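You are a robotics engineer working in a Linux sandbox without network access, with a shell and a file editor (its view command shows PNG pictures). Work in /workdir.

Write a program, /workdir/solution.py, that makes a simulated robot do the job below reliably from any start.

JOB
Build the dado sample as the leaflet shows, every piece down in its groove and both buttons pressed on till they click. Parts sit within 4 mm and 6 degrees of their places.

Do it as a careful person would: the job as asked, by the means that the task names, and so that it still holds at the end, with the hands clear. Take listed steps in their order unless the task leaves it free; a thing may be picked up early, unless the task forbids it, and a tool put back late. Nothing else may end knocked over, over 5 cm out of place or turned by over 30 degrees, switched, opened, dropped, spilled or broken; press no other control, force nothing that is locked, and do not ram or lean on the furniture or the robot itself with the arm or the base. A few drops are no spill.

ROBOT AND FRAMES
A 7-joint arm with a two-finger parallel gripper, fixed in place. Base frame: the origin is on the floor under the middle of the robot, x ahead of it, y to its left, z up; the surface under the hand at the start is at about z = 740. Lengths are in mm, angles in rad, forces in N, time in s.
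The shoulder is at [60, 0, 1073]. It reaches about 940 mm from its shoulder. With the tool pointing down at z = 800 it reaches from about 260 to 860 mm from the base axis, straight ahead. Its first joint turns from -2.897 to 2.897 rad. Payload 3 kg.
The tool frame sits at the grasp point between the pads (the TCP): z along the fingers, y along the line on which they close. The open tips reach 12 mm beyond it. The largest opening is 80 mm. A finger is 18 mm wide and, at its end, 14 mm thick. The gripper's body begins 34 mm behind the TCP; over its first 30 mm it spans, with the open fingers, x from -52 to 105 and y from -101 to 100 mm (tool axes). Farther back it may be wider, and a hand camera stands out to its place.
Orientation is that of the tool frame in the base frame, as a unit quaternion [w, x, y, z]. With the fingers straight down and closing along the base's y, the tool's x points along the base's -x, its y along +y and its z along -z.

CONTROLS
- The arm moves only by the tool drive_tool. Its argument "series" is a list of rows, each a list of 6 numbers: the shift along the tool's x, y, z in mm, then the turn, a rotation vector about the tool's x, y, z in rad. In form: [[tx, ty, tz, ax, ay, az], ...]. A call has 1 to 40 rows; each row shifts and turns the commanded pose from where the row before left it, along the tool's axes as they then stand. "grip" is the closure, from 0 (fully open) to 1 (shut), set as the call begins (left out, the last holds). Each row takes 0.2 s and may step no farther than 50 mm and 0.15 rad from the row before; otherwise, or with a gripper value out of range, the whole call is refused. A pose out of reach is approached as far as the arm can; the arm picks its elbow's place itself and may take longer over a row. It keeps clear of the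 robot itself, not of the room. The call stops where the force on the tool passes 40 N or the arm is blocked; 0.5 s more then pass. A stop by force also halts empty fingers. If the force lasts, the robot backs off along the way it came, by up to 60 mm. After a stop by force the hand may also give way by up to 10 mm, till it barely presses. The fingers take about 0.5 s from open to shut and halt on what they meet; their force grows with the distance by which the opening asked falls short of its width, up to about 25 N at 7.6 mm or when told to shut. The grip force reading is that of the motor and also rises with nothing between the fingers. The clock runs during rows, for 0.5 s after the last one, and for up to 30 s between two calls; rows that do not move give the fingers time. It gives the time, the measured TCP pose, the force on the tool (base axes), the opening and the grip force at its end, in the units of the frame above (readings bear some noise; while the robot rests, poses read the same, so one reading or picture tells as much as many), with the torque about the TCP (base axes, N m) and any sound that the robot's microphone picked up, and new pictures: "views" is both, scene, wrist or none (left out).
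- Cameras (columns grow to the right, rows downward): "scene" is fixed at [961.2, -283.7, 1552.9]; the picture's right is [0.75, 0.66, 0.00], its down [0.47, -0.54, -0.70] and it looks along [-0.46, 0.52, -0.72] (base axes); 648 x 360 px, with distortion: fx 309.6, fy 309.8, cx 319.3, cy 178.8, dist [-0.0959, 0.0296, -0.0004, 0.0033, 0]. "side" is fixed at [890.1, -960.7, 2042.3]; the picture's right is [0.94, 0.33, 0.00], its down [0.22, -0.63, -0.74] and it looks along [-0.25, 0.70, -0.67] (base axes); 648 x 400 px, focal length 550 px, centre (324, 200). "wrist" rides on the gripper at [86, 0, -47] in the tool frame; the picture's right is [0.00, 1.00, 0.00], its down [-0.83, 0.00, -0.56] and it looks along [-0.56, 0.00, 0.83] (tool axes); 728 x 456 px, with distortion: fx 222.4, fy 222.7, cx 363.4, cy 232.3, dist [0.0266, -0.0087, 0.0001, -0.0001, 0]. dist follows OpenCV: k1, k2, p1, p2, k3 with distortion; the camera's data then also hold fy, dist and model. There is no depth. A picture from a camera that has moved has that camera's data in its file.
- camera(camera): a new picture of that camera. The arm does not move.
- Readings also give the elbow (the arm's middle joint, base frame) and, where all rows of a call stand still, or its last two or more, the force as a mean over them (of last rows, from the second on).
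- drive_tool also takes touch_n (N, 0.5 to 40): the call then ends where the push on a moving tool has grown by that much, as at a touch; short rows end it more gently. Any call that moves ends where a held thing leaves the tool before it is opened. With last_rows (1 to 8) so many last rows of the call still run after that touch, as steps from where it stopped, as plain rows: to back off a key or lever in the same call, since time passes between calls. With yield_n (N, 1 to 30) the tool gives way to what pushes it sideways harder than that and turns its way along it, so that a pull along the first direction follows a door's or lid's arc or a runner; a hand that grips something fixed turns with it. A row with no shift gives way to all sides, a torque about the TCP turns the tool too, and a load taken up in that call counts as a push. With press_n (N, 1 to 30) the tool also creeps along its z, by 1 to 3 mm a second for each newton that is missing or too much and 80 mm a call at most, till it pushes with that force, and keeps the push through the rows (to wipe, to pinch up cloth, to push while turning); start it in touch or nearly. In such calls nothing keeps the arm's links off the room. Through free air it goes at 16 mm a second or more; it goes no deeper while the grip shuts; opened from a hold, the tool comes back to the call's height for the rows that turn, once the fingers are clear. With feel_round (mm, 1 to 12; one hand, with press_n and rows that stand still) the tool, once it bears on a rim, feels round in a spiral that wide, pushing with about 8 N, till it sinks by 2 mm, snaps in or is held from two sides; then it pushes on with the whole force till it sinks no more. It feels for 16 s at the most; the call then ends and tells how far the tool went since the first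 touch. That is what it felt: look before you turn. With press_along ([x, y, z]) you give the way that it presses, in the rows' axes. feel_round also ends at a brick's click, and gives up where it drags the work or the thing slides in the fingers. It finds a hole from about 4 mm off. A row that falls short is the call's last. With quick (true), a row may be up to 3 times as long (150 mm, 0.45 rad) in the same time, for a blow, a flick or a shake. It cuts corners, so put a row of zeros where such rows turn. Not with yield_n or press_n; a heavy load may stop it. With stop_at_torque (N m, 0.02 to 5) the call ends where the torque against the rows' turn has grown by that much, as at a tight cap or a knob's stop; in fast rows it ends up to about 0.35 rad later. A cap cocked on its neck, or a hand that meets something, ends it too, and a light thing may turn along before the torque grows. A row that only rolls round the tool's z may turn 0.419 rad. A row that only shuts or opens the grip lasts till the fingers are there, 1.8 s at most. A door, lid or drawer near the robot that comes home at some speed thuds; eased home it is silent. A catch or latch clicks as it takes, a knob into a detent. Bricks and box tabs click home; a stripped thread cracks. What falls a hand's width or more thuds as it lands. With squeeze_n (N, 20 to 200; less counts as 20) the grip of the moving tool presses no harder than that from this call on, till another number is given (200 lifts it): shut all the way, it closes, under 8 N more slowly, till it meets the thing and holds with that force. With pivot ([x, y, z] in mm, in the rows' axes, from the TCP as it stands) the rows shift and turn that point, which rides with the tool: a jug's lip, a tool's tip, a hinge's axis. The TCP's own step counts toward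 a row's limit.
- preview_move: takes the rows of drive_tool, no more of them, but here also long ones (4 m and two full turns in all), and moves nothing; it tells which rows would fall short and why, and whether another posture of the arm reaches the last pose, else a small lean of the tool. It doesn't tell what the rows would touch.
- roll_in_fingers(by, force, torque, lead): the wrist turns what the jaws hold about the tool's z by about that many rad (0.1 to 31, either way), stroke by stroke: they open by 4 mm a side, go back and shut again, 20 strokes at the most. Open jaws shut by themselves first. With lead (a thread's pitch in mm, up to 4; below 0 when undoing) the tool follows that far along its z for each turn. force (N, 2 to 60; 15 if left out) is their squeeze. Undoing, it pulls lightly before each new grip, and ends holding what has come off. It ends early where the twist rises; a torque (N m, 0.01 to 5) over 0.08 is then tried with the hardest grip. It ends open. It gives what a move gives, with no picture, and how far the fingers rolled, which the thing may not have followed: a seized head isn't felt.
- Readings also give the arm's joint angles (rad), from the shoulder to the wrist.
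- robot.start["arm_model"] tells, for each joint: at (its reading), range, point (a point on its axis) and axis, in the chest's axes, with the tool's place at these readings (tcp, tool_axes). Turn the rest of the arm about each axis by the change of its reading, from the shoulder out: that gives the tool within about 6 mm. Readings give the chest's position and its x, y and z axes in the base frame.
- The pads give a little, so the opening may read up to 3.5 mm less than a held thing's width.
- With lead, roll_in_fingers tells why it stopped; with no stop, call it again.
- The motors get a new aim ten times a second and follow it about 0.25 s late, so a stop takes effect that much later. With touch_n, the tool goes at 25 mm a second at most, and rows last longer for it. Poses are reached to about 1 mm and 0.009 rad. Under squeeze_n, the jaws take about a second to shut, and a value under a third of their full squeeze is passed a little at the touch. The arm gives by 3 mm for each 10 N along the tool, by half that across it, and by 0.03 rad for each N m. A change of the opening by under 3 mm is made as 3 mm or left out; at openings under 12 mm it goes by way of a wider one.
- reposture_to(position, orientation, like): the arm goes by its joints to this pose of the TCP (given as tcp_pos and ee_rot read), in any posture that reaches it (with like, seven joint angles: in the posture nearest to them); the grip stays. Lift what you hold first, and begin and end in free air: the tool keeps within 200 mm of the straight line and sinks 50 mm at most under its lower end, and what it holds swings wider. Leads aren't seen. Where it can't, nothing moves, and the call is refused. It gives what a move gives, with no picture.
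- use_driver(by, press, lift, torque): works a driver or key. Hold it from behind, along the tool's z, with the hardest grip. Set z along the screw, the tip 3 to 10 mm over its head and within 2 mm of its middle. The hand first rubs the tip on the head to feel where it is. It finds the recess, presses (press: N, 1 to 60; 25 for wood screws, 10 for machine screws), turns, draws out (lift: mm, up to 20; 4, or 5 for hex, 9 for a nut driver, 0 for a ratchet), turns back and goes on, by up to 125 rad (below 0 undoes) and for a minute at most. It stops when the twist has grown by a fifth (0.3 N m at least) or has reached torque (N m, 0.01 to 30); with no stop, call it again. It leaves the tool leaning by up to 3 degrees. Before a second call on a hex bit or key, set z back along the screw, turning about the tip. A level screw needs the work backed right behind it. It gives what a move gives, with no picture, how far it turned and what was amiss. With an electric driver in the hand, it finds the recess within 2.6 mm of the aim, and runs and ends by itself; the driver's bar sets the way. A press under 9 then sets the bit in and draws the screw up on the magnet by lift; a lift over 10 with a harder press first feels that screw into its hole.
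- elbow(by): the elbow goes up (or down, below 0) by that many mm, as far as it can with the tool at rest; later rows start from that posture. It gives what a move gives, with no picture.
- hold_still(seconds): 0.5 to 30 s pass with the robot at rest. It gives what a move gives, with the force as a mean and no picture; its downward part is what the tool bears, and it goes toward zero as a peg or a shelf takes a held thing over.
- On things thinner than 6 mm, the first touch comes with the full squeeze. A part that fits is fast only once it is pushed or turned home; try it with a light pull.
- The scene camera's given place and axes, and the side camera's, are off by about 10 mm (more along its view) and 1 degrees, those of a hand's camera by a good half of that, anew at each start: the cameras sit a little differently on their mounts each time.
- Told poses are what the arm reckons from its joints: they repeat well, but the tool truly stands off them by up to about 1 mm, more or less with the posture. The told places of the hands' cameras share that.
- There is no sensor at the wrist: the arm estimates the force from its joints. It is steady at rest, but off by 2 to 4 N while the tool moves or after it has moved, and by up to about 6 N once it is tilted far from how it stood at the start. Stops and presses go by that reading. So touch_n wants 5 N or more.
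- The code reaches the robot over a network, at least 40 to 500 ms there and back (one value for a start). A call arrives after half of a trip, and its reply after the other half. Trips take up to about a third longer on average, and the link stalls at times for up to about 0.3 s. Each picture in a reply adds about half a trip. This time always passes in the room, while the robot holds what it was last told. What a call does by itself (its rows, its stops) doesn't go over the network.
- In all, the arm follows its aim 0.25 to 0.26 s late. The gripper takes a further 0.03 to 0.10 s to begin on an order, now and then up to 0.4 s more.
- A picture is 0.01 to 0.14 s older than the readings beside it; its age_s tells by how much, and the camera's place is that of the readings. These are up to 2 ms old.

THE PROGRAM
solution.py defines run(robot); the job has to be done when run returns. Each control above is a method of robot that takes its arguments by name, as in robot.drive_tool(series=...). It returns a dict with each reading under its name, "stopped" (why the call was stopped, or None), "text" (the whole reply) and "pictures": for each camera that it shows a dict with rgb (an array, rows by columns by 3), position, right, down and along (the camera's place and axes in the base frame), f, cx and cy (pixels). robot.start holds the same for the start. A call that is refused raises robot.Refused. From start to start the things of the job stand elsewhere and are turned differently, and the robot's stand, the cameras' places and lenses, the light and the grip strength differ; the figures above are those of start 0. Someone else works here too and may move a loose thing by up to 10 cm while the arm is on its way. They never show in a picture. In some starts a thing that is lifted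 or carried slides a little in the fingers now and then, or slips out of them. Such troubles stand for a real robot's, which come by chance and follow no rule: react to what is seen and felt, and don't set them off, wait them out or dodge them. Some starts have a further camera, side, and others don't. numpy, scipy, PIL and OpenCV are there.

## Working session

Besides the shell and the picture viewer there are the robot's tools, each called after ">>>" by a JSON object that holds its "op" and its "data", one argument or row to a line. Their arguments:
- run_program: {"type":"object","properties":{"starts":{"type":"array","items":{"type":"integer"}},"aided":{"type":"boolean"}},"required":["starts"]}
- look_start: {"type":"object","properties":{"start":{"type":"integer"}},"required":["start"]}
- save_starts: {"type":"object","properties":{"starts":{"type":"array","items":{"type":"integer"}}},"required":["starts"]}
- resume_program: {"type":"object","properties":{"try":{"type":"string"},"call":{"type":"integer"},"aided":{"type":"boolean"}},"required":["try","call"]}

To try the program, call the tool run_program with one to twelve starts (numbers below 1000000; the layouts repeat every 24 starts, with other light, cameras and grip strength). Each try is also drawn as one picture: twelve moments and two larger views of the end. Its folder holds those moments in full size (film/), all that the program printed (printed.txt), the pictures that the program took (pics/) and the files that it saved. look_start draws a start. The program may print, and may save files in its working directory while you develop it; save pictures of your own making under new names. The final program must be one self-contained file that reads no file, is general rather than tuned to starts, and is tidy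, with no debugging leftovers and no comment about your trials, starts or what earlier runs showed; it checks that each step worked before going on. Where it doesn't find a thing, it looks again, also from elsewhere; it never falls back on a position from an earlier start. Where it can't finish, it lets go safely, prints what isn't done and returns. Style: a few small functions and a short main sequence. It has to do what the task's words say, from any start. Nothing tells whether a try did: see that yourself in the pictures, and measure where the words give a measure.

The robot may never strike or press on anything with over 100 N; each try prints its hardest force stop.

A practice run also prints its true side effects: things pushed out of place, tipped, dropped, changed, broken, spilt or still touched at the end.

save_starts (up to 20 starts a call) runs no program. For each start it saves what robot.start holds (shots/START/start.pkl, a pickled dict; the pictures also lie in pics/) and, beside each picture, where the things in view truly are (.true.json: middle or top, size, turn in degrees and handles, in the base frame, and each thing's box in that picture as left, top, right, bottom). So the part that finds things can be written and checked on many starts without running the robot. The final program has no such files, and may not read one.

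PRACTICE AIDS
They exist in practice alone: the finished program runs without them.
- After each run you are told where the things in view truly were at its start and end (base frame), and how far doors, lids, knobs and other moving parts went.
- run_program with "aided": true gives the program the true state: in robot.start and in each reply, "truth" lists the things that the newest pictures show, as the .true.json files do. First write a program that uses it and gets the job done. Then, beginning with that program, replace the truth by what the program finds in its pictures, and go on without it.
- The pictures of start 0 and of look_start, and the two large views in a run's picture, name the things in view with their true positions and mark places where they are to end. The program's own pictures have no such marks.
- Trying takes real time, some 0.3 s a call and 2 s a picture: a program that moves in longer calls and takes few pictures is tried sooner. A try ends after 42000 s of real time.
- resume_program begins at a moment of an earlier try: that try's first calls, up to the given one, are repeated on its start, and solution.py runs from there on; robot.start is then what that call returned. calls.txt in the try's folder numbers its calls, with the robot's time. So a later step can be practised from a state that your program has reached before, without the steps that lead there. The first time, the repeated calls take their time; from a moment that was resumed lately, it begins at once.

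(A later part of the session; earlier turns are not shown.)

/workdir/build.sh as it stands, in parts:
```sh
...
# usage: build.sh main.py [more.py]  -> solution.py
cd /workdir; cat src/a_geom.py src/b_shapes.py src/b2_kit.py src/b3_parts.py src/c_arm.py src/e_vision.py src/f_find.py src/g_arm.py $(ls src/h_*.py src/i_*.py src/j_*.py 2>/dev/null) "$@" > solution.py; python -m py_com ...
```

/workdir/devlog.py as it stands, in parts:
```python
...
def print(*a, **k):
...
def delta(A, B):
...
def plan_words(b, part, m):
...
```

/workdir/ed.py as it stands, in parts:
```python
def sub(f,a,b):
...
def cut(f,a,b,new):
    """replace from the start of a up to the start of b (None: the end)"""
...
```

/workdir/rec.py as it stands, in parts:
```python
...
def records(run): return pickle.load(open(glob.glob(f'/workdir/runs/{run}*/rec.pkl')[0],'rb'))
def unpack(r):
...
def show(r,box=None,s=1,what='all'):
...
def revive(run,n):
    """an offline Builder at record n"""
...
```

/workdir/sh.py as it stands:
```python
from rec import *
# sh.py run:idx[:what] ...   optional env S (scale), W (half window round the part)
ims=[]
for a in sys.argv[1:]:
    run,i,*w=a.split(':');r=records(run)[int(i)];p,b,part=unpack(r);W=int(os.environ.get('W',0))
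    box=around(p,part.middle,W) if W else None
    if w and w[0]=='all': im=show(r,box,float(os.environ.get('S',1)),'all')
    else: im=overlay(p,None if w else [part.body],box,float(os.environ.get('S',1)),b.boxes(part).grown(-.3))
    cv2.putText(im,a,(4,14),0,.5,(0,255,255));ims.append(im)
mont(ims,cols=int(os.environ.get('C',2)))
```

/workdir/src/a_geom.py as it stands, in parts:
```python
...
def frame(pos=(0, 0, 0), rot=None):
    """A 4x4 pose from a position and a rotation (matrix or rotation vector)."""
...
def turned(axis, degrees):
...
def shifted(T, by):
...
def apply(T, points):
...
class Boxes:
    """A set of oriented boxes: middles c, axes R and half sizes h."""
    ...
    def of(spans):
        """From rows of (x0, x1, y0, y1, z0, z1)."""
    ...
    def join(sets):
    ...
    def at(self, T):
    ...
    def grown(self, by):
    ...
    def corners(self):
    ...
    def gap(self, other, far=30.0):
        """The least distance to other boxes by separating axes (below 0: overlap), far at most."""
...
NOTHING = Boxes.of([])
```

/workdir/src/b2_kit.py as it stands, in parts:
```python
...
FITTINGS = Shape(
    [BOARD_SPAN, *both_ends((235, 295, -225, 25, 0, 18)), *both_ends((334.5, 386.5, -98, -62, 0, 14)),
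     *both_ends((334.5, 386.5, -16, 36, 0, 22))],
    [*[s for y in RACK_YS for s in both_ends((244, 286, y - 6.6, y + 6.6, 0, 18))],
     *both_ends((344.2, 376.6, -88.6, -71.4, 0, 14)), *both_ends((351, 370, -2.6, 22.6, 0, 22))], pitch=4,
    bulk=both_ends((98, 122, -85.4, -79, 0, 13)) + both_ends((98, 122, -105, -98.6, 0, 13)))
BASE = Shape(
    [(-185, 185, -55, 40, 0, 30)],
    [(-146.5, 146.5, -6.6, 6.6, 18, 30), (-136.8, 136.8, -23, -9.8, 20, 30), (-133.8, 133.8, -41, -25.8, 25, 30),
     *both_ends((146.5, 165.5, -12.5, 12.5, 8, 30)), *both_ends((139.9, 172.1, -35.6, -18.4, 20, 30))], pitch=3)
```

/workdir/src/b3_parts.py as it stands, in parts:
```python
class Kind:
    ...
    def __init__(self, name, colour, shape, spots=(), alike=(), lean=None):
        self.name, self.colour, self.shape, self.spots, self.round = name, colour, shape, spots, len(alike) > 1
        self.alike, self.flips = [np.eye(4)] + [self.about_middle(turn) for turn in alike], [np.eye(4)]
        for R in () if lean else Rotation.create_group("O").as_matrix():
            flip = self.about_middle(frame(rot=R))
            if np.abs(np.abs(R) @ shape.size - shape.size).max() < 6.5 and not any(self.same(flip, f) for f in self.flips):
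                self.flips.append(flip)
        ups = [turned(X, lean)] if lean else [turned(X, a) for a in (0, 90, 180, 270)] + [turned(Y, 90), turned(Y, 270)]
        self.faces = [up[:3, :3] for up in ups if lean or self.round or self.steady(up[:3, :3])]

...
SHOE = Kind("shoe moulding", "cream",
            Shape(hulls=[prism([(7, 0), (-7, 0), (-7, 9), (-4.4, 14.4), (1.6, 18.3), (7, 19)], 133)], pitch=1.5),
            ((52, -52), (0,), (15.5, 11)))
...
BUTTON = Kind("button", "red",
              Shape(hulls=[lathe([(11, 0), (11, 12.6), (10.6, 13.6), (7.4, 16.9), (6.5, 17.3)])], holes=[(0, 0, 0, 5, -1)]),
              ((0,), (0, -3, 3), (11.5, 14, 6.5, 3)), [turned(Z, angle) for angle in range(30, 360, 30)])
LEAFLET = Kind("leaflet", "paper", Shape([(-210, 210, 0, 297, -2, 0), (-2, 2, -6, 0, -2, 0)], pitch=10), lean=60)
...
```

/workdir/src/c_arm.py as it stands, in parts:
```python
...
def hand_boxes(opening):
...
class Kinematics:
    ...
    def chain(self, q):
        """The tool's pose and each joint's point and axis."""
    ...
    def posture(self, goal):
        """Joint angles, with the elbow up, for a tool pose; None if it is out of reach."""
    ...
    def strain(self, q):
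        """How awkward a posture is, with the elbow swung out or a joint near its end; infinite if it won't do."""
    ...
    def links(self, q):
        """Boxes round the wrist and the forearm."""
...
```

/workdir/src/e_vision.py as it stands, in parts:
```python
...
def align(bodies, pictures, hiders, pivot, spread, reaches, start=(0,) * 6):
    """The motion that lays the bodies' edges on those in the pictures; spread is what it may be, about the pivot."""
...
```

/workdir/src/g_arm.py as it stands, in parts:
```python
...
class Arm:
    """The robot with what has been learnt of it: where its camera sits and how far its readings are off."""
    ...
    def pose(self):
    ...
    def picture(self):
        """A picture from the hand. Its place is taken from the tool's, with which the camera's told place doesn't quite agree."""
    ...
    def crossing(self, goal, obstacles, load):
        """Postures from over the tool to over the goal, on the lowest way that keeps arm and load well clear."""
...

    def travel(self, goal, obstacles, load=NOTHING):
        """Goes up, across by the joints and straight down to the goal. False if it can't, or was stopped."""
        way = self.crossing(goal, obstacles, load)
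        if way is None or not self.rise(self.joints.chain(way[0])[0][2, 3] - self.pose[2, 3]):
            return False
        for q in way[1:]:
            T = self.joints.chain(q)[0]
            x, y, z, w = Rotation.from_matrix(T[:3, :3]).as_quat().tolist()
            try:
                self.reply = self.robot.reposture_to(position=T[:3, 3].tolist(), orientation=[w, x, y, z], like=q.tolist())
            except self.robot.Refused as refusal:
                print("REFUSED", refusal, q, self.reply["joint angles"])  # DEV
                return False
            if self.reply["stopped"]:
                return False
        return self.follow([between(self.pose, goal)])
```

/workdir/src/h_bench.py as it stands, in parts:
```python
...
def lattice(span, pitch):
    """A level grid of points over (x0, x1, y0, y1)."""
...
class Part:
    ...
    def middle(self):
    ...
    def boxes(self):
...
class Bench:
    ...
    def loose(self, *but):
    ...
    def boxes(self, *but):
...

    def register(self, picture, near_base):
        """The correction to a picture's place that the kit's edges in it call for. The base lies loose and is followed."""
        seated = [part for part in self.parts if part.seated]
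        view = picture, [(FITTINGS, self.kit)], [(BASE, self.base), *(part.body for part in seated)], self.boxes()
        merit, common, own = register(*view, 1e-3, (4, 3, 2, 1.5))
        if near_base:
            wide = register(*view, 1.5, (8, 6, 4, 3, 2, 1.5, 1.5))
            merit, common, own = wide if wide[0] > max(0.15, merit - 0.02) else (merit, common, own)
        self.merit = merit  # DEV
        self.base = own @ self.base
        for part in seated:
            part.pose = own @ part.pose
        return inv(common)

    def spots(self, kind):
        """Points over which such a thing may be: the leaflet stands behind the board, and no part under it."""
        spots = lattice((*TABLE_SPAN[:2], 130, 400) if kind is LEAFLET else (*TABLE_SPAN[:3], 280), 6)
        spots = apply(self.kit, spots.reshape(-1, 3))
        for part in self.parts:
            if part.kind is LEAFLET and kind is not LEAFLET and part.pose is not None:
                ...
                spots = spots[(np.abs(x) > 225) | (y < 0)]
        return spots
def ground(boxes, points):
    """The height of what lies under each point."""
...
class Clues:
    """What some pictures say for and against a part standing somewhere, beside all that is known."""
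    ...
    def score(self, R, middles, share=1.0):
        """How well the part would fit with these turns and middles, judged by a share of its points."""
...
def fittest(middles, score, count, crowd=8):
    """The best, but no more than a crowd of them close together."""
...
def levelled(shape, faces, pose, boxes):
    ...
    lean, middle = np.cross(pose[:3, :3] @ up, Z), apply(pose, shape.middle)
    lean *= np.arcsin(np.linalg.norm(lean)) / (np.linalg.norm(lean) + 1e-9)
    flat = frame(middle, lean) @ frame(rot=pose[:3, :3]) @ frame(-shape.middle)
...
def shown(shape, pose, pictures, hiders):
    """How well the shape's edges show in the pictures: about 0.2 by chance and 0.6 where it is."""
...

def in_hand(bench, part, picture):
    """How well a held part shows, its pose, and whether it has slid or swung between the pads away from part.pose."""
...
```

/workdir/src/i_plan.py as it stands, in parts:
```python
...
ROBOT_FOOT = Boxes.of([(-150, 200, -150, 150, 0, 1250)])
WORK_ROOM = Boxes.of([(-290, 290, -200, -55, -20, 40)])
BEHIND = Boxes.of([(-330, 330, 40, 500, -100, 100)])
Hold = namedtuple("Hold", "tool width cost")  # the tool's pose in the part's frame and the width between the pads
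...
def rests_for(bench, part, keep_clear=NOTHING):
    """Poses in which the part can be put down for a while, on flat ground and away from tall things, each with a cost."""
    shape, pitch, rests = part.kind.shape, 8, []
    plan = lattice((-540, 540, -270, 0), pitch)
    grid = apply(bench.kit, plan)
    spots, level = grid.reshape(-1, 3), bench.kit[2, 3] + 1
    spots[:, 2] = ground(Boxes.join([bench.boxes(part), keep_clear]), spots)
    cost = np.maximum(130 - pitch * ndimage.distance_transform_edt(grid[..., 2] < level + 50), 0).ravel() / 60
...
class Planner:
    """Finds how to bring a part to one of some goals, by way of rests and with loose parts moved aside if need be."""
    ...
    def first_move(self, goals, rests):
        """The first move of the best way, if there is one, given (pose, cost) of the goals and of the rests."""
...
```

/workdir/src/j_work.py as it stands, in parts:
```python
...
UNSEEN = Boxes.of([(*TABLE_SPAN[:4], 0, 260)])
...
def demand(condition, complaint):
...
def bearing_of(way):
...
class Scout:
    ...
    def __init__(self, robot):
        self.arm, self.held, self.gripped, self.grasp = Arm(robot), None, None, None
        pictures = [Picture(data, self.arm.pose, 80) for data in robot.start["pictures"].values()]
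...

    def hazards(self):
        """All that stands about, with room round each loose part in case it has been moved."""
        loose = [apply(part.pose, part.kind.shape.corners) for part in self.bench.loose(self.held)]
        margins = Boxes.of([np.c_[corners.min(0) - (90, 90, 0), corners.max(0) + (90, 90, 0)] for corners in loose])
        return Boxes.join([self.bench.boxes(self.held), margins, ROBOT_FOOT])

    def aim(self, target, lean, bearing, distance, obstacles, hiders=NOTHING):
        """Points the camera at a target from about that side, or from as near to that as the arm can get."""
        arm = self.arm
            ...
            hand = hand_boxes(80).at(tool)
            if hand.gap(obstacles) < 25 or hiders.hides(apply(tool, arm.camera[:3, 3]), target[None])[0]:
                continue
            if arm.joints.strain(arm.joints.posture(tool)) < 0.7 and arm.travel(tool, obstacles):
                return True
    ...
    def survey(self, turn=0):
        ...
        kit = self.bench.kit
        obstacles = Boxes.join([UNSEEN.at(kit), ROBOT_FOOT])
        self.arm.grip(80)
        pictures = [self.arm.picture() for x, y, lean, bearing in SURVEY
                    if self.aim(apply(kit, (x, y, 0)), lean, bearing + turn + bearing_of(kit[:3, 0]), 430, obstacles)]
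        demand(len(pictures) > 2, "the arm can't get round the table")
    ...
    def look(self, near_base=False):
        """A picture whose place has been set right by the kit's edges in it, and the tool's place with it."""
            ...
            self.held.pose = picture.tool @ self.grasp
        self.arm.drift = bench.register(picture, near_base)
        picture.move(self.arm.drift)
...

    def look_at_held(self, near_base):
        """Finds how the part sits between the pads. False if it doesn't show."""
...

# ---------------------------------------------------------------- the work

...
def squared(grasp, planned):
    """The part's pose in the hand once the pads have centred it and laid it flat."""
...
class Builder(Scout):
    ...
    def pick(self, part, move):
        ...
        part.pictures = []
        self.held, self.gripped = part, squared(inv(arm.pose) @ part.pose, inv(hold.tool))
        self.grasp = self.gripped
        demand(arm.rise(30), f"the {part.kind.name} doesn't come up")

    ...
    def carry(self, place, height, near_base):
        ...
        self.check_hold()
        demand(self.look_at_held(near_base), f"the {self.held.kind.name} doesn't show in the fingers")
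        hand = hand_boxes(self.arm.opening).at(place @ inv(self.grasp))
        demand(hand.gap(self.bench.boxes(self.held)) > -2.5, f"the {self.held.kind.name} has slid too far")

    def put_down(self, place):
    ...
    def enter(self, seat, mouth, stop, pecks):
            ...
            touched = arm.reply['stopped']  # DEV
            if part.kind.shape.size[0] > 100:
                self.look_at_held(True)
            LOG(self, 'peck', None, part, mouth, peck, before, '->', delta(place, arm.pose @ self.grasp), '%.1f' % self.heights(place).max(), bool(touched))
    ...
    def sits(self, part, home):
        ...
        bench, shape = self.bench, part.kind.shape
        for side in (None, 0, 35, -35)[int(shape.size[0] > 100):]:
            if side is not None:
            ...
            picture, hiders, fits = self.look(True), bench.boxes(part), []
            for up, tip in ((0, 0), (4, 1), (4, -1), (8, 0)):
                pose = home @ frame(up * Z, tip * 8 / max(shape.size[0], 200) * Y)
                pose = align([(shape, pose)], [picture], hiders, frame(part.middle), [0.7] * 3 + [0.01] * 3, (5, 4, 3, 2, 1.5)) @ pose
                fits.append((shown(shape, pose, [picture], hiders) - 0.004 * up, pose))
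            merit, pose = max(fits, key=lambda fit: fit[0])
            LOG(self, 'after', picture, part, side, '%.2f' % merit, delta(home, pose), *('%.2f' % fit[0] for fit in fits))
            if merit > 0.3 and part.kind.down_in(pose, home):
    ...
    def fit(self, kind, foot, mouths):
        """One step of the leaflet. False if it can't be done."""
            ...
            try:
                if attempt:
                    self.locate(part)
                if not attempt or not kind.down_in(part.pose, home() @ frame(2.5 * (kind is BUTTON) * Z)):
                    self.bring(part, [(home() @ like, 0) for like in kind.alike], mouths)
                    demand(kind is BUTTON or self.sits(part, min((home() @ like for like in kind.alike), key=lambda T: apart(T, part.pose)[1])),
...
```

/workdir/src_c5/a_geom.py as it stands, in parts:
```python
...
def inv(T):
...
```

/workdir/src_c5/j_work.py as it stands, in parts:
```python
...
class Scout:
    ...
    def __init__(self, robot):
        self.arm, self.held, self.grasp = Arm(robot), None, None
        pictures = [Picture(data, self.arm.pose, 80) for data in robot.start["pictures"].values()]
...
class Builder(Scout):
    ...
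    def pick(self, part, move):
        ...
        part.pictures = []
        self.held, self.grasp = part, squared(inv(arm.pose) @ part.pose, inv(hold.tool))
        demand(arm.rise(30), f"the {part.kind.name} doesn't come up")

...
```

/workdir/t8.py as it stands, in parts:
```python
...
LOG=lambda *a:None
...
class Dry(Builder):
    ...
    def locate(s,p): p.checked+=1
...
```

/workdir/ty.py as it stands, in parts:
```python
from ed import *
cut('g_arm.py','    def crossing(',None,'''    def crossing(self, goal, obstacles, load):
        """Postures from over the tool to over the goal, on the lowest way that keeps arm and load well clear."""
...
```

```bash
cd /workdir; export OMP_NUM_THREADS=1; S=1 C=2 python sh.py 024_start7:103:all 024_start7:104:all 024_start7:110:all 024_start7:130:all; for s in 2 3 4; do grep -E "(plan|peck|held|after) plint" runs/024_start$s/log.txt | cut -c11-140; done
```

```text
   plan plint lean 10/10 gap 10.7/12.0 at [ 1.  0. 55.] w16 VIA @(4,-142,31) tilt 0 yaw 90 BLOCKED by bead
   plan plint lean 10/10 gap 10.7/12.0 at [ 1.  0. 55.] w16 VIA @(4,-142,31) tilt 0 yaw 90
#30 held plint 0.46 [0.2 0.1 0.1|-1 6 0]  base 0.23 [-0.5 0.0 -0.0|0 0 -2]
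   plan plint lean -35/-35 gap 11.5/2.1 at [ 0. -9. 54.] w31 @(-157,-27,51) tilt 0 yaw -0
#35 held plint 0.42 [-0.7 -0.1 -0.2|1 -1 -0]  base 0.40 [0.1 0.1 -0.0|0 -0 -0]
   peck plint 138 (0, 0, 0) [-0.0 0.8 140.1|-0 1 2] -> [-0.2 -0.3 14.2|1 3 2] 14.2 False
#36 held plint 0.35 [0.1 -0.1 -0.7|0 1 -0]  base 0.28 [-0.1 0.1 -0.0|0 -0 -1]
   peck plint 10 (0, 0, 0) [-0.1 -0.2 12.2|-2 1 2] -> [0.2 -0.4 -0.4|-2 1 2] -0.4 True
#37 after plint None 0.52 [0.2 0.3 0.0|2 1 1] 0.52 0.18 0.16 0.34
   plan plint lean -35/-35 gap 12.0/-15.5 at [ 0. -9. 54.] w31 @(156,-26,51) tilt 0 yaw 0 BLOCKED by bead
   plan plint lean -35/-35 gap 12.0/2.1 at [ 0. -9. 54.] w31 @(156,-26,51) tilt 0 yaw 0
#44 held plint 0.46 [0.4 -0.0 -0.1|0 1 -0]  base 0.37 [-0.4 0.1 -0.0|0 -0 -0]
   peck plint 138 (0, 0, 0) [0.2 0.2 141.0|-1 -1 3] -> [0.2 -0.6 14.0|-0 0 3] 14.0 False
#45 held plint 0.41 [1.6 0.2 -0.9|-1 5 0]  base 0.36 [-0.4 0.5 -0.0|0 -0 -3]
   peck plint 10 (0, 0, 0) [0.1 0.3 12.5|2 -3 -0] -> [-0.1 -0.6 0.0|2 -3 -0] 0.1 True
#46 after plint None 0.52 [-0.1 0.1 0.2|-1 -1 -1] 0.52 0.17 0.17 0.34
   plan plint lean 0/0 gap 12.0/12.0 at [-0.  0. 55.] w16 @(-500,-174,19) tilt 0 yaw 180
#11 held plint 0.35 [0.4 0.0 -0.1|1 -1 -0]  base 0.00 [0.0 0.0 0.0|-0 0 -0]
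   plan plint lean -10/-10 gap 7.7/12.0 at [ 0. -1. 55.] w31 VIA @(4,-142,31) tilt 0 yaw 90 BLOCKED by bead
   plan plint lean -10/-10 gap 7.7/12.0 at [ 0. -1. 55.] w31 VIA @(-4,-142,31) tilt 0 yaw 90
#34 held plint 0.56 [0.8 0.1 -0.7|-0 16 0]  base 0.35 [-0.0 -0.1 -0.0|0 0 0]
   plan plint lean -35/-35 gap 11.2/2.1 at [ 0. -9. 54.] w31 @(-156,-27,51) tilt 0 yaw 0
#39 held plint 0.41 [-0.3 -0.2 -0.5|1 0 -0]  base 0.38 [0.0 0.3 -0.0|0 0 1]
   peck plint 138 (0, 0, 0) [0.3 -0.2 140.4|0 -3 4] -> [-0.6 0.5 14.2|8 -1 3] 14.3 False
#40 held plint 0.45 [1.3 -0.4 -1.3|1 4 -1]  base 0.30 [-0.0 -0.3 -0.0|0 0 1]
   peck plint 10 (0, 0, 0) [0.1 0.0 12.7|4 -3 4] -> [0.5 -0.6 -0.6|5 -1 4] -0.5 True
#41 after plint None 0.47 [0.2 0.4 0.1|1 1 -1] 0.47 0.18 0.12 0.27
   plan plint lean -35/-35 gap 12.0/-15.4 at [ 0. -9. 54.] w31 @(156,-26,51) tilt 0 yaw 0 BLOCKED by bead
   plan plint lean -35/-35 gap 12.0/2.1 at [ 0. -9. 54.] w31 @(156,-26,51) tilt 0 yaw 0
#48 held plint 0.46 [-0.8 -0.0 0.1|0 -2 -0]  base 0.37 [-0.4 -0.2 -0.0|0 0 1]
   peck plint 138 (0, 0, 0) [0.0 -0.1 140.9|-4 -1 -3] -> [0.6 0.7 16.1|-4 -1 -3] 16.1 False
   peck plint 10 (0, 0, 0) [0.1 0.0 12.8|-3 0 -1] -> [0.1 0.5 0.6|-3 0 -1] 0.6 True
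#49 after plint None 0.49 [-0.7 0.3 0.4|-1 2 -3] 0.49 0.11 0.17 0.29
   plan plint lean -10/-10 gap 7.9/12.0 at [ 0.  1. 55.] w31 VIA @(-44,-142,31) tilt 0 yaw 90 BLOCKED by bead
   plan plint lean -10/-10 gap 7.9/12.0 at [ 0.  1. 55.] w31 VIA @(-44,-142,31) tilt 0 yaw 90
#31 held plint 0.43 [-0.1 0.2 -0.8|-1 0 0]  base 0.27 [-0.1 0.5 0.0|0 0 1]
   plan plint lean -35/-35 gap 10.6/2.1 at [ 0. -9. 54.] w31 @(-156,-27,51) tilt 0 yaw 0
#36 held plint 0.48 [1.0 -0.1 -0.7|0 4 -0]  base 0.40 [0.0 0.4 0.0|0 0 0]
   peck plint 138 (0, 0, 0) [-0.2 -0.1 140.7|-3 1 -2] -> [-0.6 0.0 14.1|-3 1 -2] 14.2 False
#37 held plint 0.36 [1.7 -0.1 -1.0|1 5 -0]  base 0.30 [0.1 1.2 0.0|0 0 4]
   peck plint 10 (0, 0, 0) [-0.0 -0.3 12.2|-3 0 4] -> [0.2 -0.5 9.1|-4 -1 3] 9.2 True
#38 held plint 0.42 [0.8 -0.1 -0.7|1 2 -0]  base 0.32 [-0.0 1.4 0.0|0 0 6]
   peck plint 10 (0.0, 0.5, 0) [0.2 1.3 13.4|-0 0 2] -> [0.7 0.2 8.8|3 -3 1] 8.8 True
#39 held plint 0.41 [0.7 -0.1 -0.6|0 2 -0]  base 0.31 [0.0 1.5 0.0|0 0 5]
   peck plint 10 (0.0, -0.5, 0) [-0.2 -0.6 12.5|3 -2 2] -> [0.7 -0.5 0.2|8 -5 -3] 0.4 True
#40 after plint None 0.48 [-0.2 -0.2 0.3|1 0 1] 0.48 0.12 0.13 0.30
   plan plint lean -35/-35 gap -2.0/-15.4 at [ 0. -9. 54.] w31 @(156,-26,51) tilt 0 yaw 0 BLOCKED by bead,bead
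   plan plint lean -35/-35 gap 9.7/2.1 at [ 0. -9. 54.] w31 @(156,-26,51) tilt 0 yaw 0
#47 held plint 0.40 [0.3 0.1 -0.3|-1 1 0]  base 0.37 [-0.5 0.3 0.0|0 0 1]
   peck plint 138 (0, 0, 0) [-0.2 0.2 140.4|3 4 -3] -> [0.3 0.6 14.0|3 4 -3] 14.0 False
#48 held plint 0.34 [0.3 0.1 -0.3|-0 1 0]  base 0.32 [-0.3 0.6 0.0|0 0 -2]
   peck plint 10 (0, 0, 0) [-0.3 0.0 13.0|3 4 1] -> [0.3 -0.3 -0.1|3 4 1] -0.0 True
#49 after plint None 0.49 [-0.4 0.2 0.2|-4 -1 -1] 0.49 0.11 0.14 0.24
```

View /workdir/v/z.png

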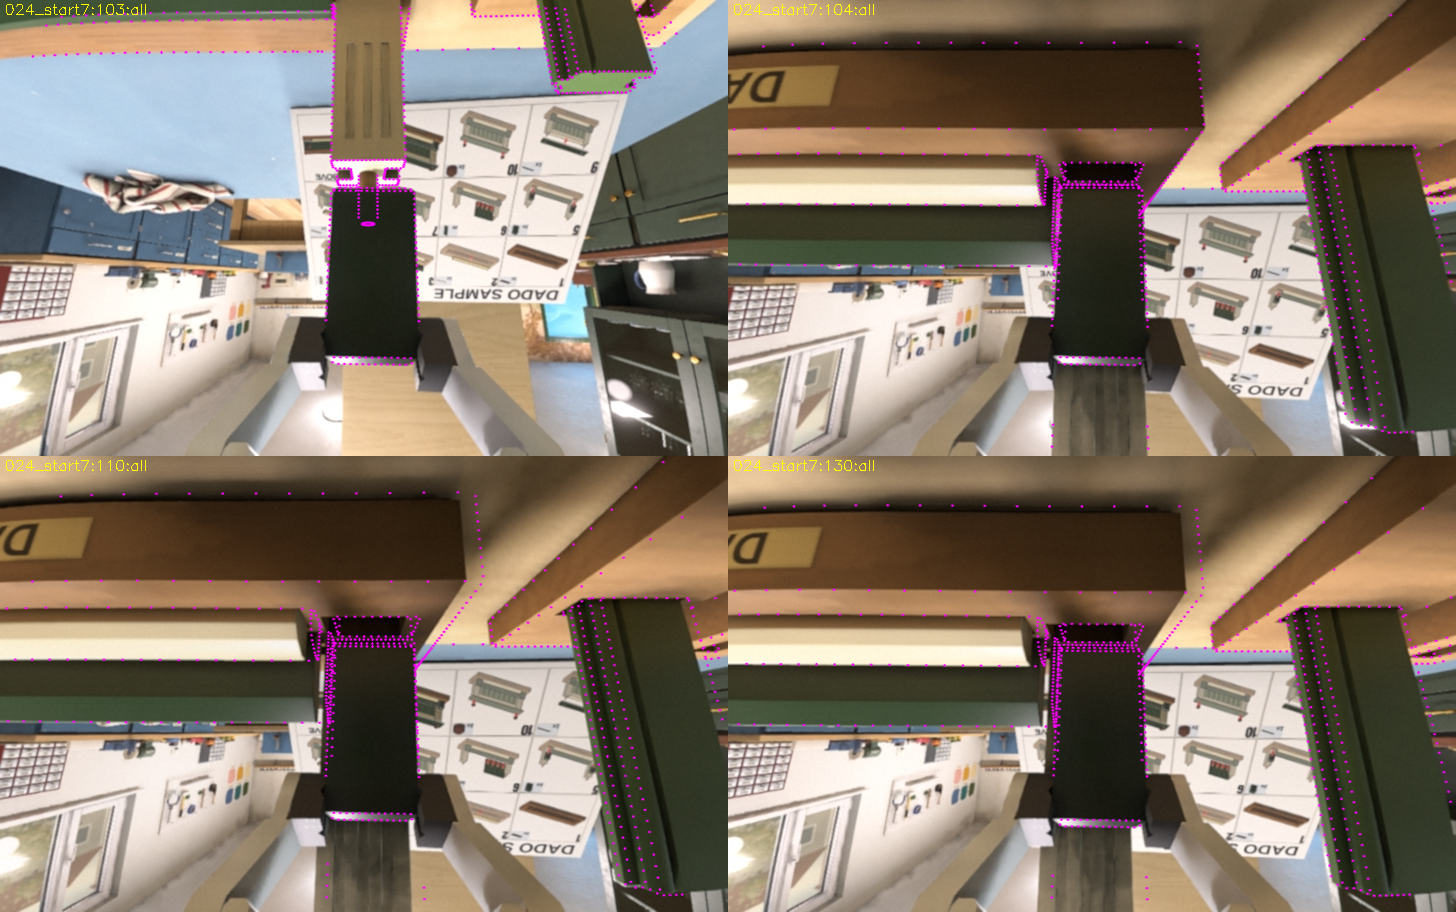

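```bash
cd /workdir; export OMP_NUM_THREADS=1; awk '$2>155 && $2<175' runs/024_start0/calls.log | cut -c1-200; cat > t34.py <<'E'
from rec import *
B,part,p=revive('024_start0',12)
B.held=part;B.grasp=inv(part.pose@frame((0,0,55))@turned(X,180))@part.pose
pl=Planner(B.arm.joints,B.bench,part,B.bench.loose(part));kc=WORK_ROOM.at(B.bench.kit)
rests=[r for r in rests_for(B.bench,part,kc) if r[0][2,:3]@part.pose[2,:3]>.8]
m=pl.first_move(rests,rests_for(B.bench,part,kc));print(plan_words(B,part,m))
J=B.arm.joints
for T in (part.pose@m.like@m.hold.tool,m.place@m.hold.tool):
    for h in range(0,560,60):
        q=J.posture(shifted(T,h*Z));print(h,None if q is None else q.round(2),'%.2f'%J.strain(q), None if q is None else round(Boxes.join([hand_boxes(16).at(J.chain(q)[0]),J.links(q)]).gap(B.hazards())))
E
python t34.py
```

```text
86 155.9 drive 10 [-0.3  0.1 32.9] {'touch_n': 6} q 0.20 1.30 0.03 0.65 -0.04 1.19 -2.05 at [843.5, 172.0, 805.3] F [0.2, -1.1, 0.6] w 35.7 
87 156.9 drive 1 [-0.  0. -0.] {'grip': 1.0} q 0.20 1.30 0.04 0.65 -0.04 1.19 -2.06 at [843.5, 172.0, 805.6] F [-0.1, 0.8, 1.3] w 15.3 
88 158.2 drive 3 [  0.  -0. -30.] {} q 0.20 1.23 0.04 0.70 -0.04 1.21 -2.06 at [843.6, 171.9, 835.6] F [-0.4, -0.2, -1.6] w 15.3 
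89 159.7 drive 3 [  0.  -0. -30.] {} q 0.20 1.18 0.04 0.71 -0.04 1.24 -2.06 at [843.6, 172.2, 865.6] F [0.5, 0.6, -1.0] w 15.3 
90 164.2 drive 40 [ -0.1   0.1 160. ] {'touch_n': 6} q 0.20 1.30 0.04 0.66 -0.05 1.19 -2.06 at [843.2, 171.8, 805.5] F [-1.1, -0.5, 1.9] w 15.3 stopped in row 17: the force on the tool changed by as m
91 165.3 drive 1 [-0.  0.  0.] {'grip': 0.5525} q 0.20 1.30 0.04 0.66 -0.05 1.19 -2.06 at [843.2, 171.8, 805.5] F [-0.5, -0.5, 1.2] w 35.4 
92 166.6 drive 3 [  0.  -0. -45.] {} q 0.20 1.20 0.05 0.72 -0.05 1.22 -2.06 at [843.2, 172.3, 850.0] F [-0.1, 0.5, -0.7] w 35.4 
93 168.1 drive 1 [-0.  0.  0.] {'grip': 0.0} q 0.20 1.20 0.05 0.72 -0.05 1.22 -2.06 at [843.2, 172.3, 850.0] F [-0.1, 0.5, -0.7] w 79.9 
94 169.9 drive 5 [   0.1   -0.1 -100. ] {} q 0.20 1.21 0.05 0.45 -0.05 1.48 -2.06 at [843.9, 172.0, 950.2] F [-0.8, -0.3, -1.1] w 79.9 
95 171.7 repos 1 [0 0 0] {} q 0.19 1.15 0.01 0.55 0.08 1.44 -1.34 at [844.6, 170.0, 955.7] F [-0.9, -0.1, 0.4] w 79.9 
96 173.6 repos 1 [0 0 0] {} q 0.18 1.10 -0.03 0.62 0.20 1.42 -0.62 at [844.0, 166.8, 961.7] F [-1.4, -0.1, -0.4] w 79.9 
lean 0/0 gap 12.0/12.0 at [-0.  0. 55.] w16 @(-460,-110,20) tilt 0 yaw 180
0 [ 0.22  1.32  0.    0.61 -0.    1.21 -2.06] 0.00 -71
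60 [ 0.22  1.19  0.    0.69 -0.    1.26 -2.06] 0.00 -42
120 [ 0.22  1.15  0.    0.61 -0.    1.38 -2.06] 0.00 -4
180 None inf None
240 None inf None
300 None inf None
360 None inf None
420 None inf None
480 None inf None
540 None inf None
0 [ 1.38  0.65  0.    1.91  0.    0.59 -0.97] 0.00 -39
60 [ 1.38  0.52  0.    1.93  0.    0.69 -0.97] 0.00 -5
120 [ 1.38  0.42  0.    1.92  0.    0.81 -0.97] 0.00 20
180 [ 1.38  0.33  0.    1.88  0.    0.93 -0.97] 0.00 30
240 [ 1.38  0.26  0.    1.81  0.    1.06 -0.97] 0.00 30
300 [ 1.38  0.22  0.    1.72  0.    1.2  -0.97] 0.00 30
360 [ 1.38  0.2   0.    1.59  0.    1.35 -0.97] 0.00 30
420 [ 1.38  0.22  0.    1.41  0.    1.51 -0.97] 0.00 30
480 [ 1.38  0.28  0.    1.17  0.    1.69 -0.97] 0.00 30
540 [ 1.38  0.46  0.    0.72  0.    1.96 -0.97] 0.00 30
```

```bash
cd /workdir; export OMP_NUM_THREADS=1; cp -r src src_ctx7; python - <<'E'
from ed import *
# ---- travel with fallbacks
sub('g_arm.py','''    def travel(self, goal, obstacles, load=NOTHING):
        """Goes up, across by the joints and straight down to the goal. False if it can't, or was stopped."""
        way = self.crossing(goal, obstacles, load)
''','''    def travel(self, goal, hazards, load=NOTHING):
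        """Goes up, across and straight down to the goal, clear of the widest hazards that leave a way. False if it can't."""
        way = next(filter(None, (self.crossing(goal, obstacles, load) for obstacles in hazards)), None)
''')
cut('j_work.py','    def hazards(self):','    def aim(','''    def hazards(self):
        """All that stands about, with much, little and no room round each loose part in case it has been moved."""
        loose = [apply(part.pose, part.kind.shape.corners) for part in self.bench.loose(self.held)]
        return [Boxes.join([self.bench.boxes(self.held), ROBOT_FOOT,
                            Boxes.of([np.c_[corners.min(0) - (room, room, 0), corners.max(0) + (room, room, 0)] for corners in loose if room])])
                for room in (90, 30, 0)]

''')
sub('j_work.py','def aim(self, target, lean, bearing, distance, obstacles, hiders=NOTHING):','def aim(self, target, lean, bearing, distance, hazards, hiders=NOTHING):')
sub('j_work.py','if hand.gap(obstacles) < 25 or','if hand.gap(hazards[0]) < 25 or')
sub('j_work.py','< 0.7 and arm.travel(tool, obstacles):','< 0.7 and arm.travel(tool, hazards):')
sub('j_work.py','        obstacles = Boxes.join([UNSEEN.at(kit), ROBOT_FOOT])\n','        hazards = [Boxes.join([UNSEEN.at(kit).grown(-less), ROBOT_FOOT]) for less in (0, 70)]\n')
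sub('j_work.py','bearing_of(kit[:3, 0]), 430, obstacles)]','bearing_of(kit[:3, 0]), 430, hazards)]')
# ---- base tracking
cut('h_bench.py','    def register(self, picture, near_base):','    def spots(','''    def register(self, picture, near_base, held):
        """The correction to a picture's place that the kit's edges in it call for.

        The base lies loose: near it, its own edges count most, and it is followed in pictures with nothing held before it.
        """
        seated = [part for part in self.parts if part.seated]
        hiders = Boxes.join([self.boxes(), held.boxes.grown(3) if held else NOTHING])
        view = picture, [(FITTINGS, self.kit)], [(BASE, self.base), *(part.body for part in seated)], hiders
        merit, common, own = register(*view, 1e-3, (4, 3, 2, 1.5))
        if near_base:
            wide = register(*view, 1 if held else 2, (8, 6, 4, 3, 2, 1.5, 1.5))
            merit, common, own = wide if wide[0] > max(0.15, merit - 0.02) else (merit, common, own)
        self.merit, self.own = merit, inv(self.base) @ own @ self.base  # DEV
        if held:
            return inv(common @ own)
        self.base = own @ self.base
        for part in seated:
            part.pose = own @ part.pose
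        return inv(common)

''')
sub('j_work.py','bench.register(picture, near_base)','bench.register(picture, near_base, self.held)')
sub('h_bench.py','np.arcsin(np.linalg.norm(lean)) /','np.arcsin(min(1, np.linalg.norm(lean))) /')
# ---- in hand
cut('h_bench.py','def in_hand(',None,'''def in_hand(bench, part, picture, slack):
    """How well a held part shows, and its pose: about part.pose, unless it shows clearly better as slid between the pads."""
    shape, tool, hiders = part.kind.shape, picture.tool, bench.boxes(part)
    clues = Clues(bench, part, [picture], *(p for p in bench.parts if p.kind is LEAFLET))

    def laid(pose, slack):
        spread = (slack, 0.2, slack, 0.002, 0.007 * slack + 0.015 * part.kind.long, 0.002)
        pose = align([(shape, pose)], [picture], hiders, tool, spread, (8, 6, 4, 4, 3, 3, 2, 1.5)) @ pose
        merit = shown(shape, pose, [picture], hiders)
        return merit + 0.1 * clues.score(pose[None, :3, :3], apply(pose, shape.middle[None]))[0], merit, pose
    size = clues.rng.choice((0.2, 1, 1), (9000, 1))
    pitch = Rotation.from_rotvec(clues.rng.normal(0, 0.13 * size) * tool[:3, 1]).as_matrix()
    shift = (clues.rng.normal(0, 5, (9000, 3)) * (1, 0, 1) * clues.rng.permutation(size)) @ tool[:3, :3].T
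    R, middles = pitch @ part.pose[:3, :3], pitch @ (part.middle - tool[:3, 3]) + tool[:3, 3] + shift
    best = np.argsort(-clues.score(R, middles, 0.5))[:400]
    best = best[fittest(middles[best] * 10, clues.score(R[best], middles[best]), 8, 2)]
    kept = laid(part.pose, slack)
    slid = max((laid(frame(middles[k], R[k]) @ frame(-shape.middle), 2.5) for k in best), key=lambda fit: fit[0])
    bench.note = '%.2f/%.2f %.2f/%.2f %s' % (*kept[:2], *slid[:2], delta(inv(tool) @ part.pose @ inv(part.pose) @ tool, inv(tool) @ slid[2] @ inv(part.pose) @ tool))  # DEV
    return (slid if slid[0] > kept[0] + 0.12 and slid[1] > 0.28 else kept)[1:]
''')
sub('b3_parts.py','        self.alike, self.flips =','        self.long = shape.size[0] > 100\n        self.alike, self.flips =')
E
cat > t35.py <<'E'
from rec import *
for run in sys.argv[1:]:
    R=records(run);g=None;n=0
    for i,r in enumerate(R):
        if r['tag']!='held': g=None;n=0;continue
        n+=1
        if n>4: continue
        p,b,part=unpack(r);first=g is None
        if first: g=g0=r['grasp']
        part.pose=p.tool@g;m,pose=in_hand(b,part,p,.8 if first else .35);g=inv(p.tool)@pose
        k,s=(float(a.split('/')[0]) for a in b.note.split()[:2])
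        print(run[2:],i,part.kind.name[:5],'%.2f'%m,delta(np.eye(4),g@inv(g0)),'|',b.note,'SLID' if s>k+.12 else '?' if s>k+.06 else '',flush=True)
E
(python t35.py 024_start0 024_start4 024_start7 > o1.txt &  python t35.py 022_start4 024_start3 024_start12 > o2.txt; wait); wc -l o1.txt o2.txt; grep -hE "SLID|\?" o1.txt o2.txt; awk '{s[$3]+=$4;n[$3]++; if(!($3 in m)||$4<m[$3])m[$3]=$4} END{for(k in s)print k,n[k],s[k]/n[k],m[k]}' o1.txt o2.txt
```

```text
  111 o1.txt
   99 o2.txt
  210 total
4_start0 27 shoe  0.37 [-0.0 -0.0 -0.0|0 5 0] | 0.45/0.37 0.52/0.44 [0.7 0.1 7.9|0 9 -0] ?
4_start4 52 beadb 0.01 [-0.1 0.0 0.0|0 2 0] | -0.09/0.01 -0.01/0.06 [18.5 0.1 -2.5|0 -2 0] ?
4_start4 103 butto 0.29 [0.8 -0.1 -1.3|0 32 -0] | 0.29/0.14 0.44/0.29 [1.0 -0.0 -1.3|0 32 -0] SLID
4_start7 39 shoe  0.40 [-0.0 0.0 0.2|0 4 0] | 0.46/0.40 0.53/0.47 [-0.0 0.0 0.8|-0 10 1] ?
4_start7 141 plint 0.19 [0.2 0.2 -0.5|-0 1 0] | 0.34/0.19 0.43/0.28 [-1.2 -0.1 -0.1|0 151 -0] ?
4_start7 142 plint 0.22 [0.2 0.4 -0.4|-1 1 1] | 0.37/0.22 0.47/0.31 [-2.8 0.1 1.0|-0 132 0] ?
2_start4 38 plint 0.36 [-0.1 -0.0 0.1|0 0 0] | 0.50/0.36 0.60/0.44 [-3.4 0.2 1.9|-1 60 0] ?
2_start4 63 beadb 0.02 [-0.2 -0.0 0.1|0 3 -0] | -0.08/0.02 0.00/0.08 [18.2 0.1 -2.6|0 -1 0] ?
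2_start4 70 beadb 0.01 [-0.2 -0.0 0.1|0 1 -0] | -0.09/0.01 -0.01/0.07 [10.8 -0.0 1.4|-0 62 -0] ?
2_start4 77 beadb 0.00 [-0.2 0.0 0.1|0 1 0] | -0.10/0.00 0.08/0.17 [12.5 0.0 -2.8|-0 86 0] SLID
2_start4 84 beadb 0.00 [-0.4 -0.0 0.1|-1 2 -0] | -0.10/0.00 -0.01/0.09 [10.8 0.0 2.7|-0 271 0] ?
2_start4 91 beadb 0.00 [-0.0 0.0 0.0|0 1 0] | -0.10/0.00 -0.01/0.09 [19.8 0.0 -3.5|0 -1 0] ?
4_start3 18 skirt 0.26 [0.2 -0.1 -0.1|0 9 1] | 0.28/0.26 0.35/0.30 [-0.3 -0.2 7.2|0 37 1] ?
4_start3 40 plint 0.51 [1.6 -0.3 -1.0|1 10 -1] | 0.54/0.37 0.68/0.51 [1.7 -0.2 -1.0|1 9 -0] SLID
4_start3 52 beadb 0.04 [-0.2 -0.0 0.1|-0 1 -0] | -0.05/0.04 0.03/0.11 [10.5 0.0 -2.4|0 -99 0] ?
4_start3 86 beadb 0.11 [-0.1 -0.0 -0.1|-1 -1 -0] | 0.03/0.11 0.14/0.21 [8.3 -0.1 -9.7|-0 43 -0] ?
4_start3 106 butto 0.13 [-0.2 -0.0 -0.2|0 -0 -0] | 0.15/0.13 0.25/0.21 [-2.3 0.0 1.1|-0 -17 -0] ?
4_start3 107 butto 0.20 [-0.5 -0.0 -0.7|0 -0 0] | 0.28/0.20 0.38/0.30 [-0.3 0.0 -1.0|-0 76 -0] ?
4_start3 118 butto 0.13 [-0.2 -0.0 -0.3|0 -0 0] | 0.16/0.13 0.26/0.20 [-3.1 0.0 1.7|-0 -63 -0] ?
4_start3 119 butto 0.22 [-0.5 -0.0 -0.8|0 -0 0] | 0.34/0.22 0.42/0.30 [-0.7 -0.0 -0.4|0 17 0] ?
4_start3 124 butto 0.11 [-0.2 0.0 -0.4|-0 -0 0] | 0.12/0.11 0.24/0.19 [-3.2 -0.0 1.3|0 -32 0] ?
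4_start3 125 butto 0.31 [-1.6 0.0 -0.9|-0 106 -0] | 0.25/0.15 0.44/0.31 [-1.4 0.0 -0.6|-0 107 -0] SLID
4_start3 130 butto 0.12 [-0.2 -0.0 -0.4|0 -0 0] | 0.16/0.12 0.32/0.22 [-9.4 0.0 5.7|-0 117 -0] SLID
4_start3 131 butto 0.29 [-0.6 -0.0 -1.7|0 95 0] | 0.23/0.16 0.38/0.29 [-0.3 0.0 -1.4|-0 95 0] SLID
4_start3 141 butto 0.10 [-0.3 0.0 -0.4|-0 -0 0] | 0.13/0.10 0.24/0.20 [-3.0 -0.0 0.9|0 40 -0] ?
4_start3 147 butto 0.12 [-0.5 -0.0 -0.8|0 -0 0] | 0.16/0.12 0.25/0.19 [-3.1 -0.0 0.2|-0 75 0] ?
4_start3 153 butto 0.11 [-0.1 -0.0 -0.2|0 -0 0] | 0.13/0.11 0.23/0.19 [-2.2 -0.0 0.3|0 30 0] ?
4_start3 154 butto 0.18 [-0.3 0.0 -0.6|0 -0 -0] | 0.29/0.18 0.40/0.27 [0.1 -0.0 -1.7|0 150 0] ?
4_start3 159 butto 0.15 [-0.3 -0.0 -0.5|0 -0 -0] | 0.20/0.15 0.27/0.19 [-3.9 -0.0 1.4|-0 0 0] ?
4_start3 160 butto 0.17 [-0.5 -0.0 -0.9|0 -0 -0] | 0.22/0.17 0.30/0.25 [-1.7 0.0 -0.5|-0 133 -0] ?
skirt 34 0.408235 0.26
plint 42 0.384762 0.19
shoe 22 0.423636 0.30
chair 4 0.47 0.43
butto 27 0.18963 0.10
top 8 0 r
post 16 0.50125 0.31
beadb 57 0.438596 0.00
```

```bash
cd /workdir; export OMP_NUM_THREADS=1; python - <<'E'
from ed import *
sub('h_bench.py','slid[1] > 0.28','slid[1] > 0.32')
sub('j_work.py','self.arm, self.held, self.gripped, self.grasp = Arm(robot), None, None, None','self.arm, self.held, self.grasp = Arm(robot), None, None')
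cut('j_work.py','    def look_at_held(self, near_base):','# ---------------------------------------------------------------- the work','''    def look_at_held(self, near_base, slack=0.35):
        """Finds how the part sits between the pads. False if it doesn't show."""
        picture, part = self.look(near_base), self.held
        merit, pose = in_hand(self.bench, part, picture, slack)
        change = delta(np.eye(4), inv(picture.tool) @ pose @ inv(self.grasp))  # DEV
        if merit > 0.22:
            part.pose, self.grasp = pose, inv(picture.tool) @ pose
        LOG(self, 'held', picture, part, '%.2f' % merit, change, self.bench.note, 'base %.2f' % self.bench.merit, delta(np.eye(4), self.bench.own), delta(picture.tool, self.arm.told))
        return merit > 0.22

    def find_base(self):
        """Looks whether the base is still where it was."""
        bench = self.bench
        for distance in (420, 260):
            if self.aim(apply(bench.base, 30 * Z), 25, bearing_of(bench.base[:3, 1]), distance, self.hazards()):
                picture = self.look(True)
                LOG(self, 'base', picture, None, '%.2f' % bench.merit, delta(bench.kit, bench.base))


''')
sub('j_work.py','''        self.held, self.gripped = part, squared(inv(arm.pose) @ part.pose, inv(hold.tool))
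        self.grasp = self.gripped
''','''        self.held, self.grasp = part, squared(inv(arm.pose) @ part.pose, inv(hold.tool))
''')
sub('j_work.py','''        demand(self.look_at_held(near_base), f"the {self.held.kind.name} doesn't show in the fingers")
        hand = hand_boxes(self.arm.opening).at(place @ inv(self.grasp))
        demand(hand.gap(self.bench.boxes(self.held)) > -2.5, f"the {self.held.kind.name} has slid too far")
''','''        shows = self.look_at_held(near_base, 0.8)
        hand = hand_boxes(self.arm.opening).at(place @ inv(self.grasp))
        demand((shows or self.held.kind is BUTTON or not near_base) and hand.gap(self.bench.boxes(self.held)) > -2.5,
               f"the {self.held.kind.name} has slid too far in the fingers")
''')
sub('j_work.py','            if part.kind.shape.size[0] > 100:\n','            if part.kind.long:\n')
sub('j_work.py','[int(shape.size[0] > 100):]','[int(part.kind.long):]')
sub('j_work.py','''            for up, tip in ((0, 0), (4, 1), (4, -1), (8, 0)):
                pose = home @ frame(up * Z, tip * 8 / max(shape.size[0], 200) * Y)
''','''            for up, tip, roll in [(0, 0, 0), (4, 1, 0), (4, -1, 0), (8, 0, 0)] + [(2.5, 0, 0.37), (2.5, 0, -0.37)] * (part.kind is SHOE):
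                pose = home @ frame(up * Z, (roll, tip * 8 / max(shape.size[0], 200), 0))
''')
sub('j_work.py',"'%.2f' % fit[0] for fit in fits))","'%.2f' % fit[0] for fit in fits), 'base %.2f' % bench.merit, delta(bench.kit, bench.base))")
sub('j_work.py','''                if attempt:
                    self.locate(part)
''','''                if attempt:
                    self.find_base()
                    self.locate(part)
''')
sub('i_plan.py','BEHIND = Boxes.of([(-330, 330, 40, 500, -100, 100)])','BEHIND = Boxes.of([(-300, 300, 40, 500, -100, 100)])')
sub('i_plan.py','plan = lattice((-540, 540, -270, 0), pitch)','plan = lattice((-596, 600, -316, 120), pitch)')
sub('i_plan.py','ground(Boxes.join([bench.boxes(part), keep_clear]), spots)','ground(Boxes.join([bench.boxes(part), BEHIND.grown(-30).at(bench.kit), keep_clear]), spots)')
E
grep -n "gripped" src/*.py *.py | grep -v "^solution\|^t3"; ./build.sh devlog.py tmain.py; (nohup python t8.py 5 6 20 9 > p1.txt 2>&1 &); (nohup python t8.py 17 13 11 23 1 10 8 > p2.txt 2>&1 &)
```

```text
mkres.py:18:    B = Builder.__new__(Builder); B.arm = Arm(robot); B.held = B.gripped = B.grasp = None
resume.py:7:    B = Builder.__new__(Builder); B.arm = Arm(robot); B.held = B.gripped = B.grasp = None
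```

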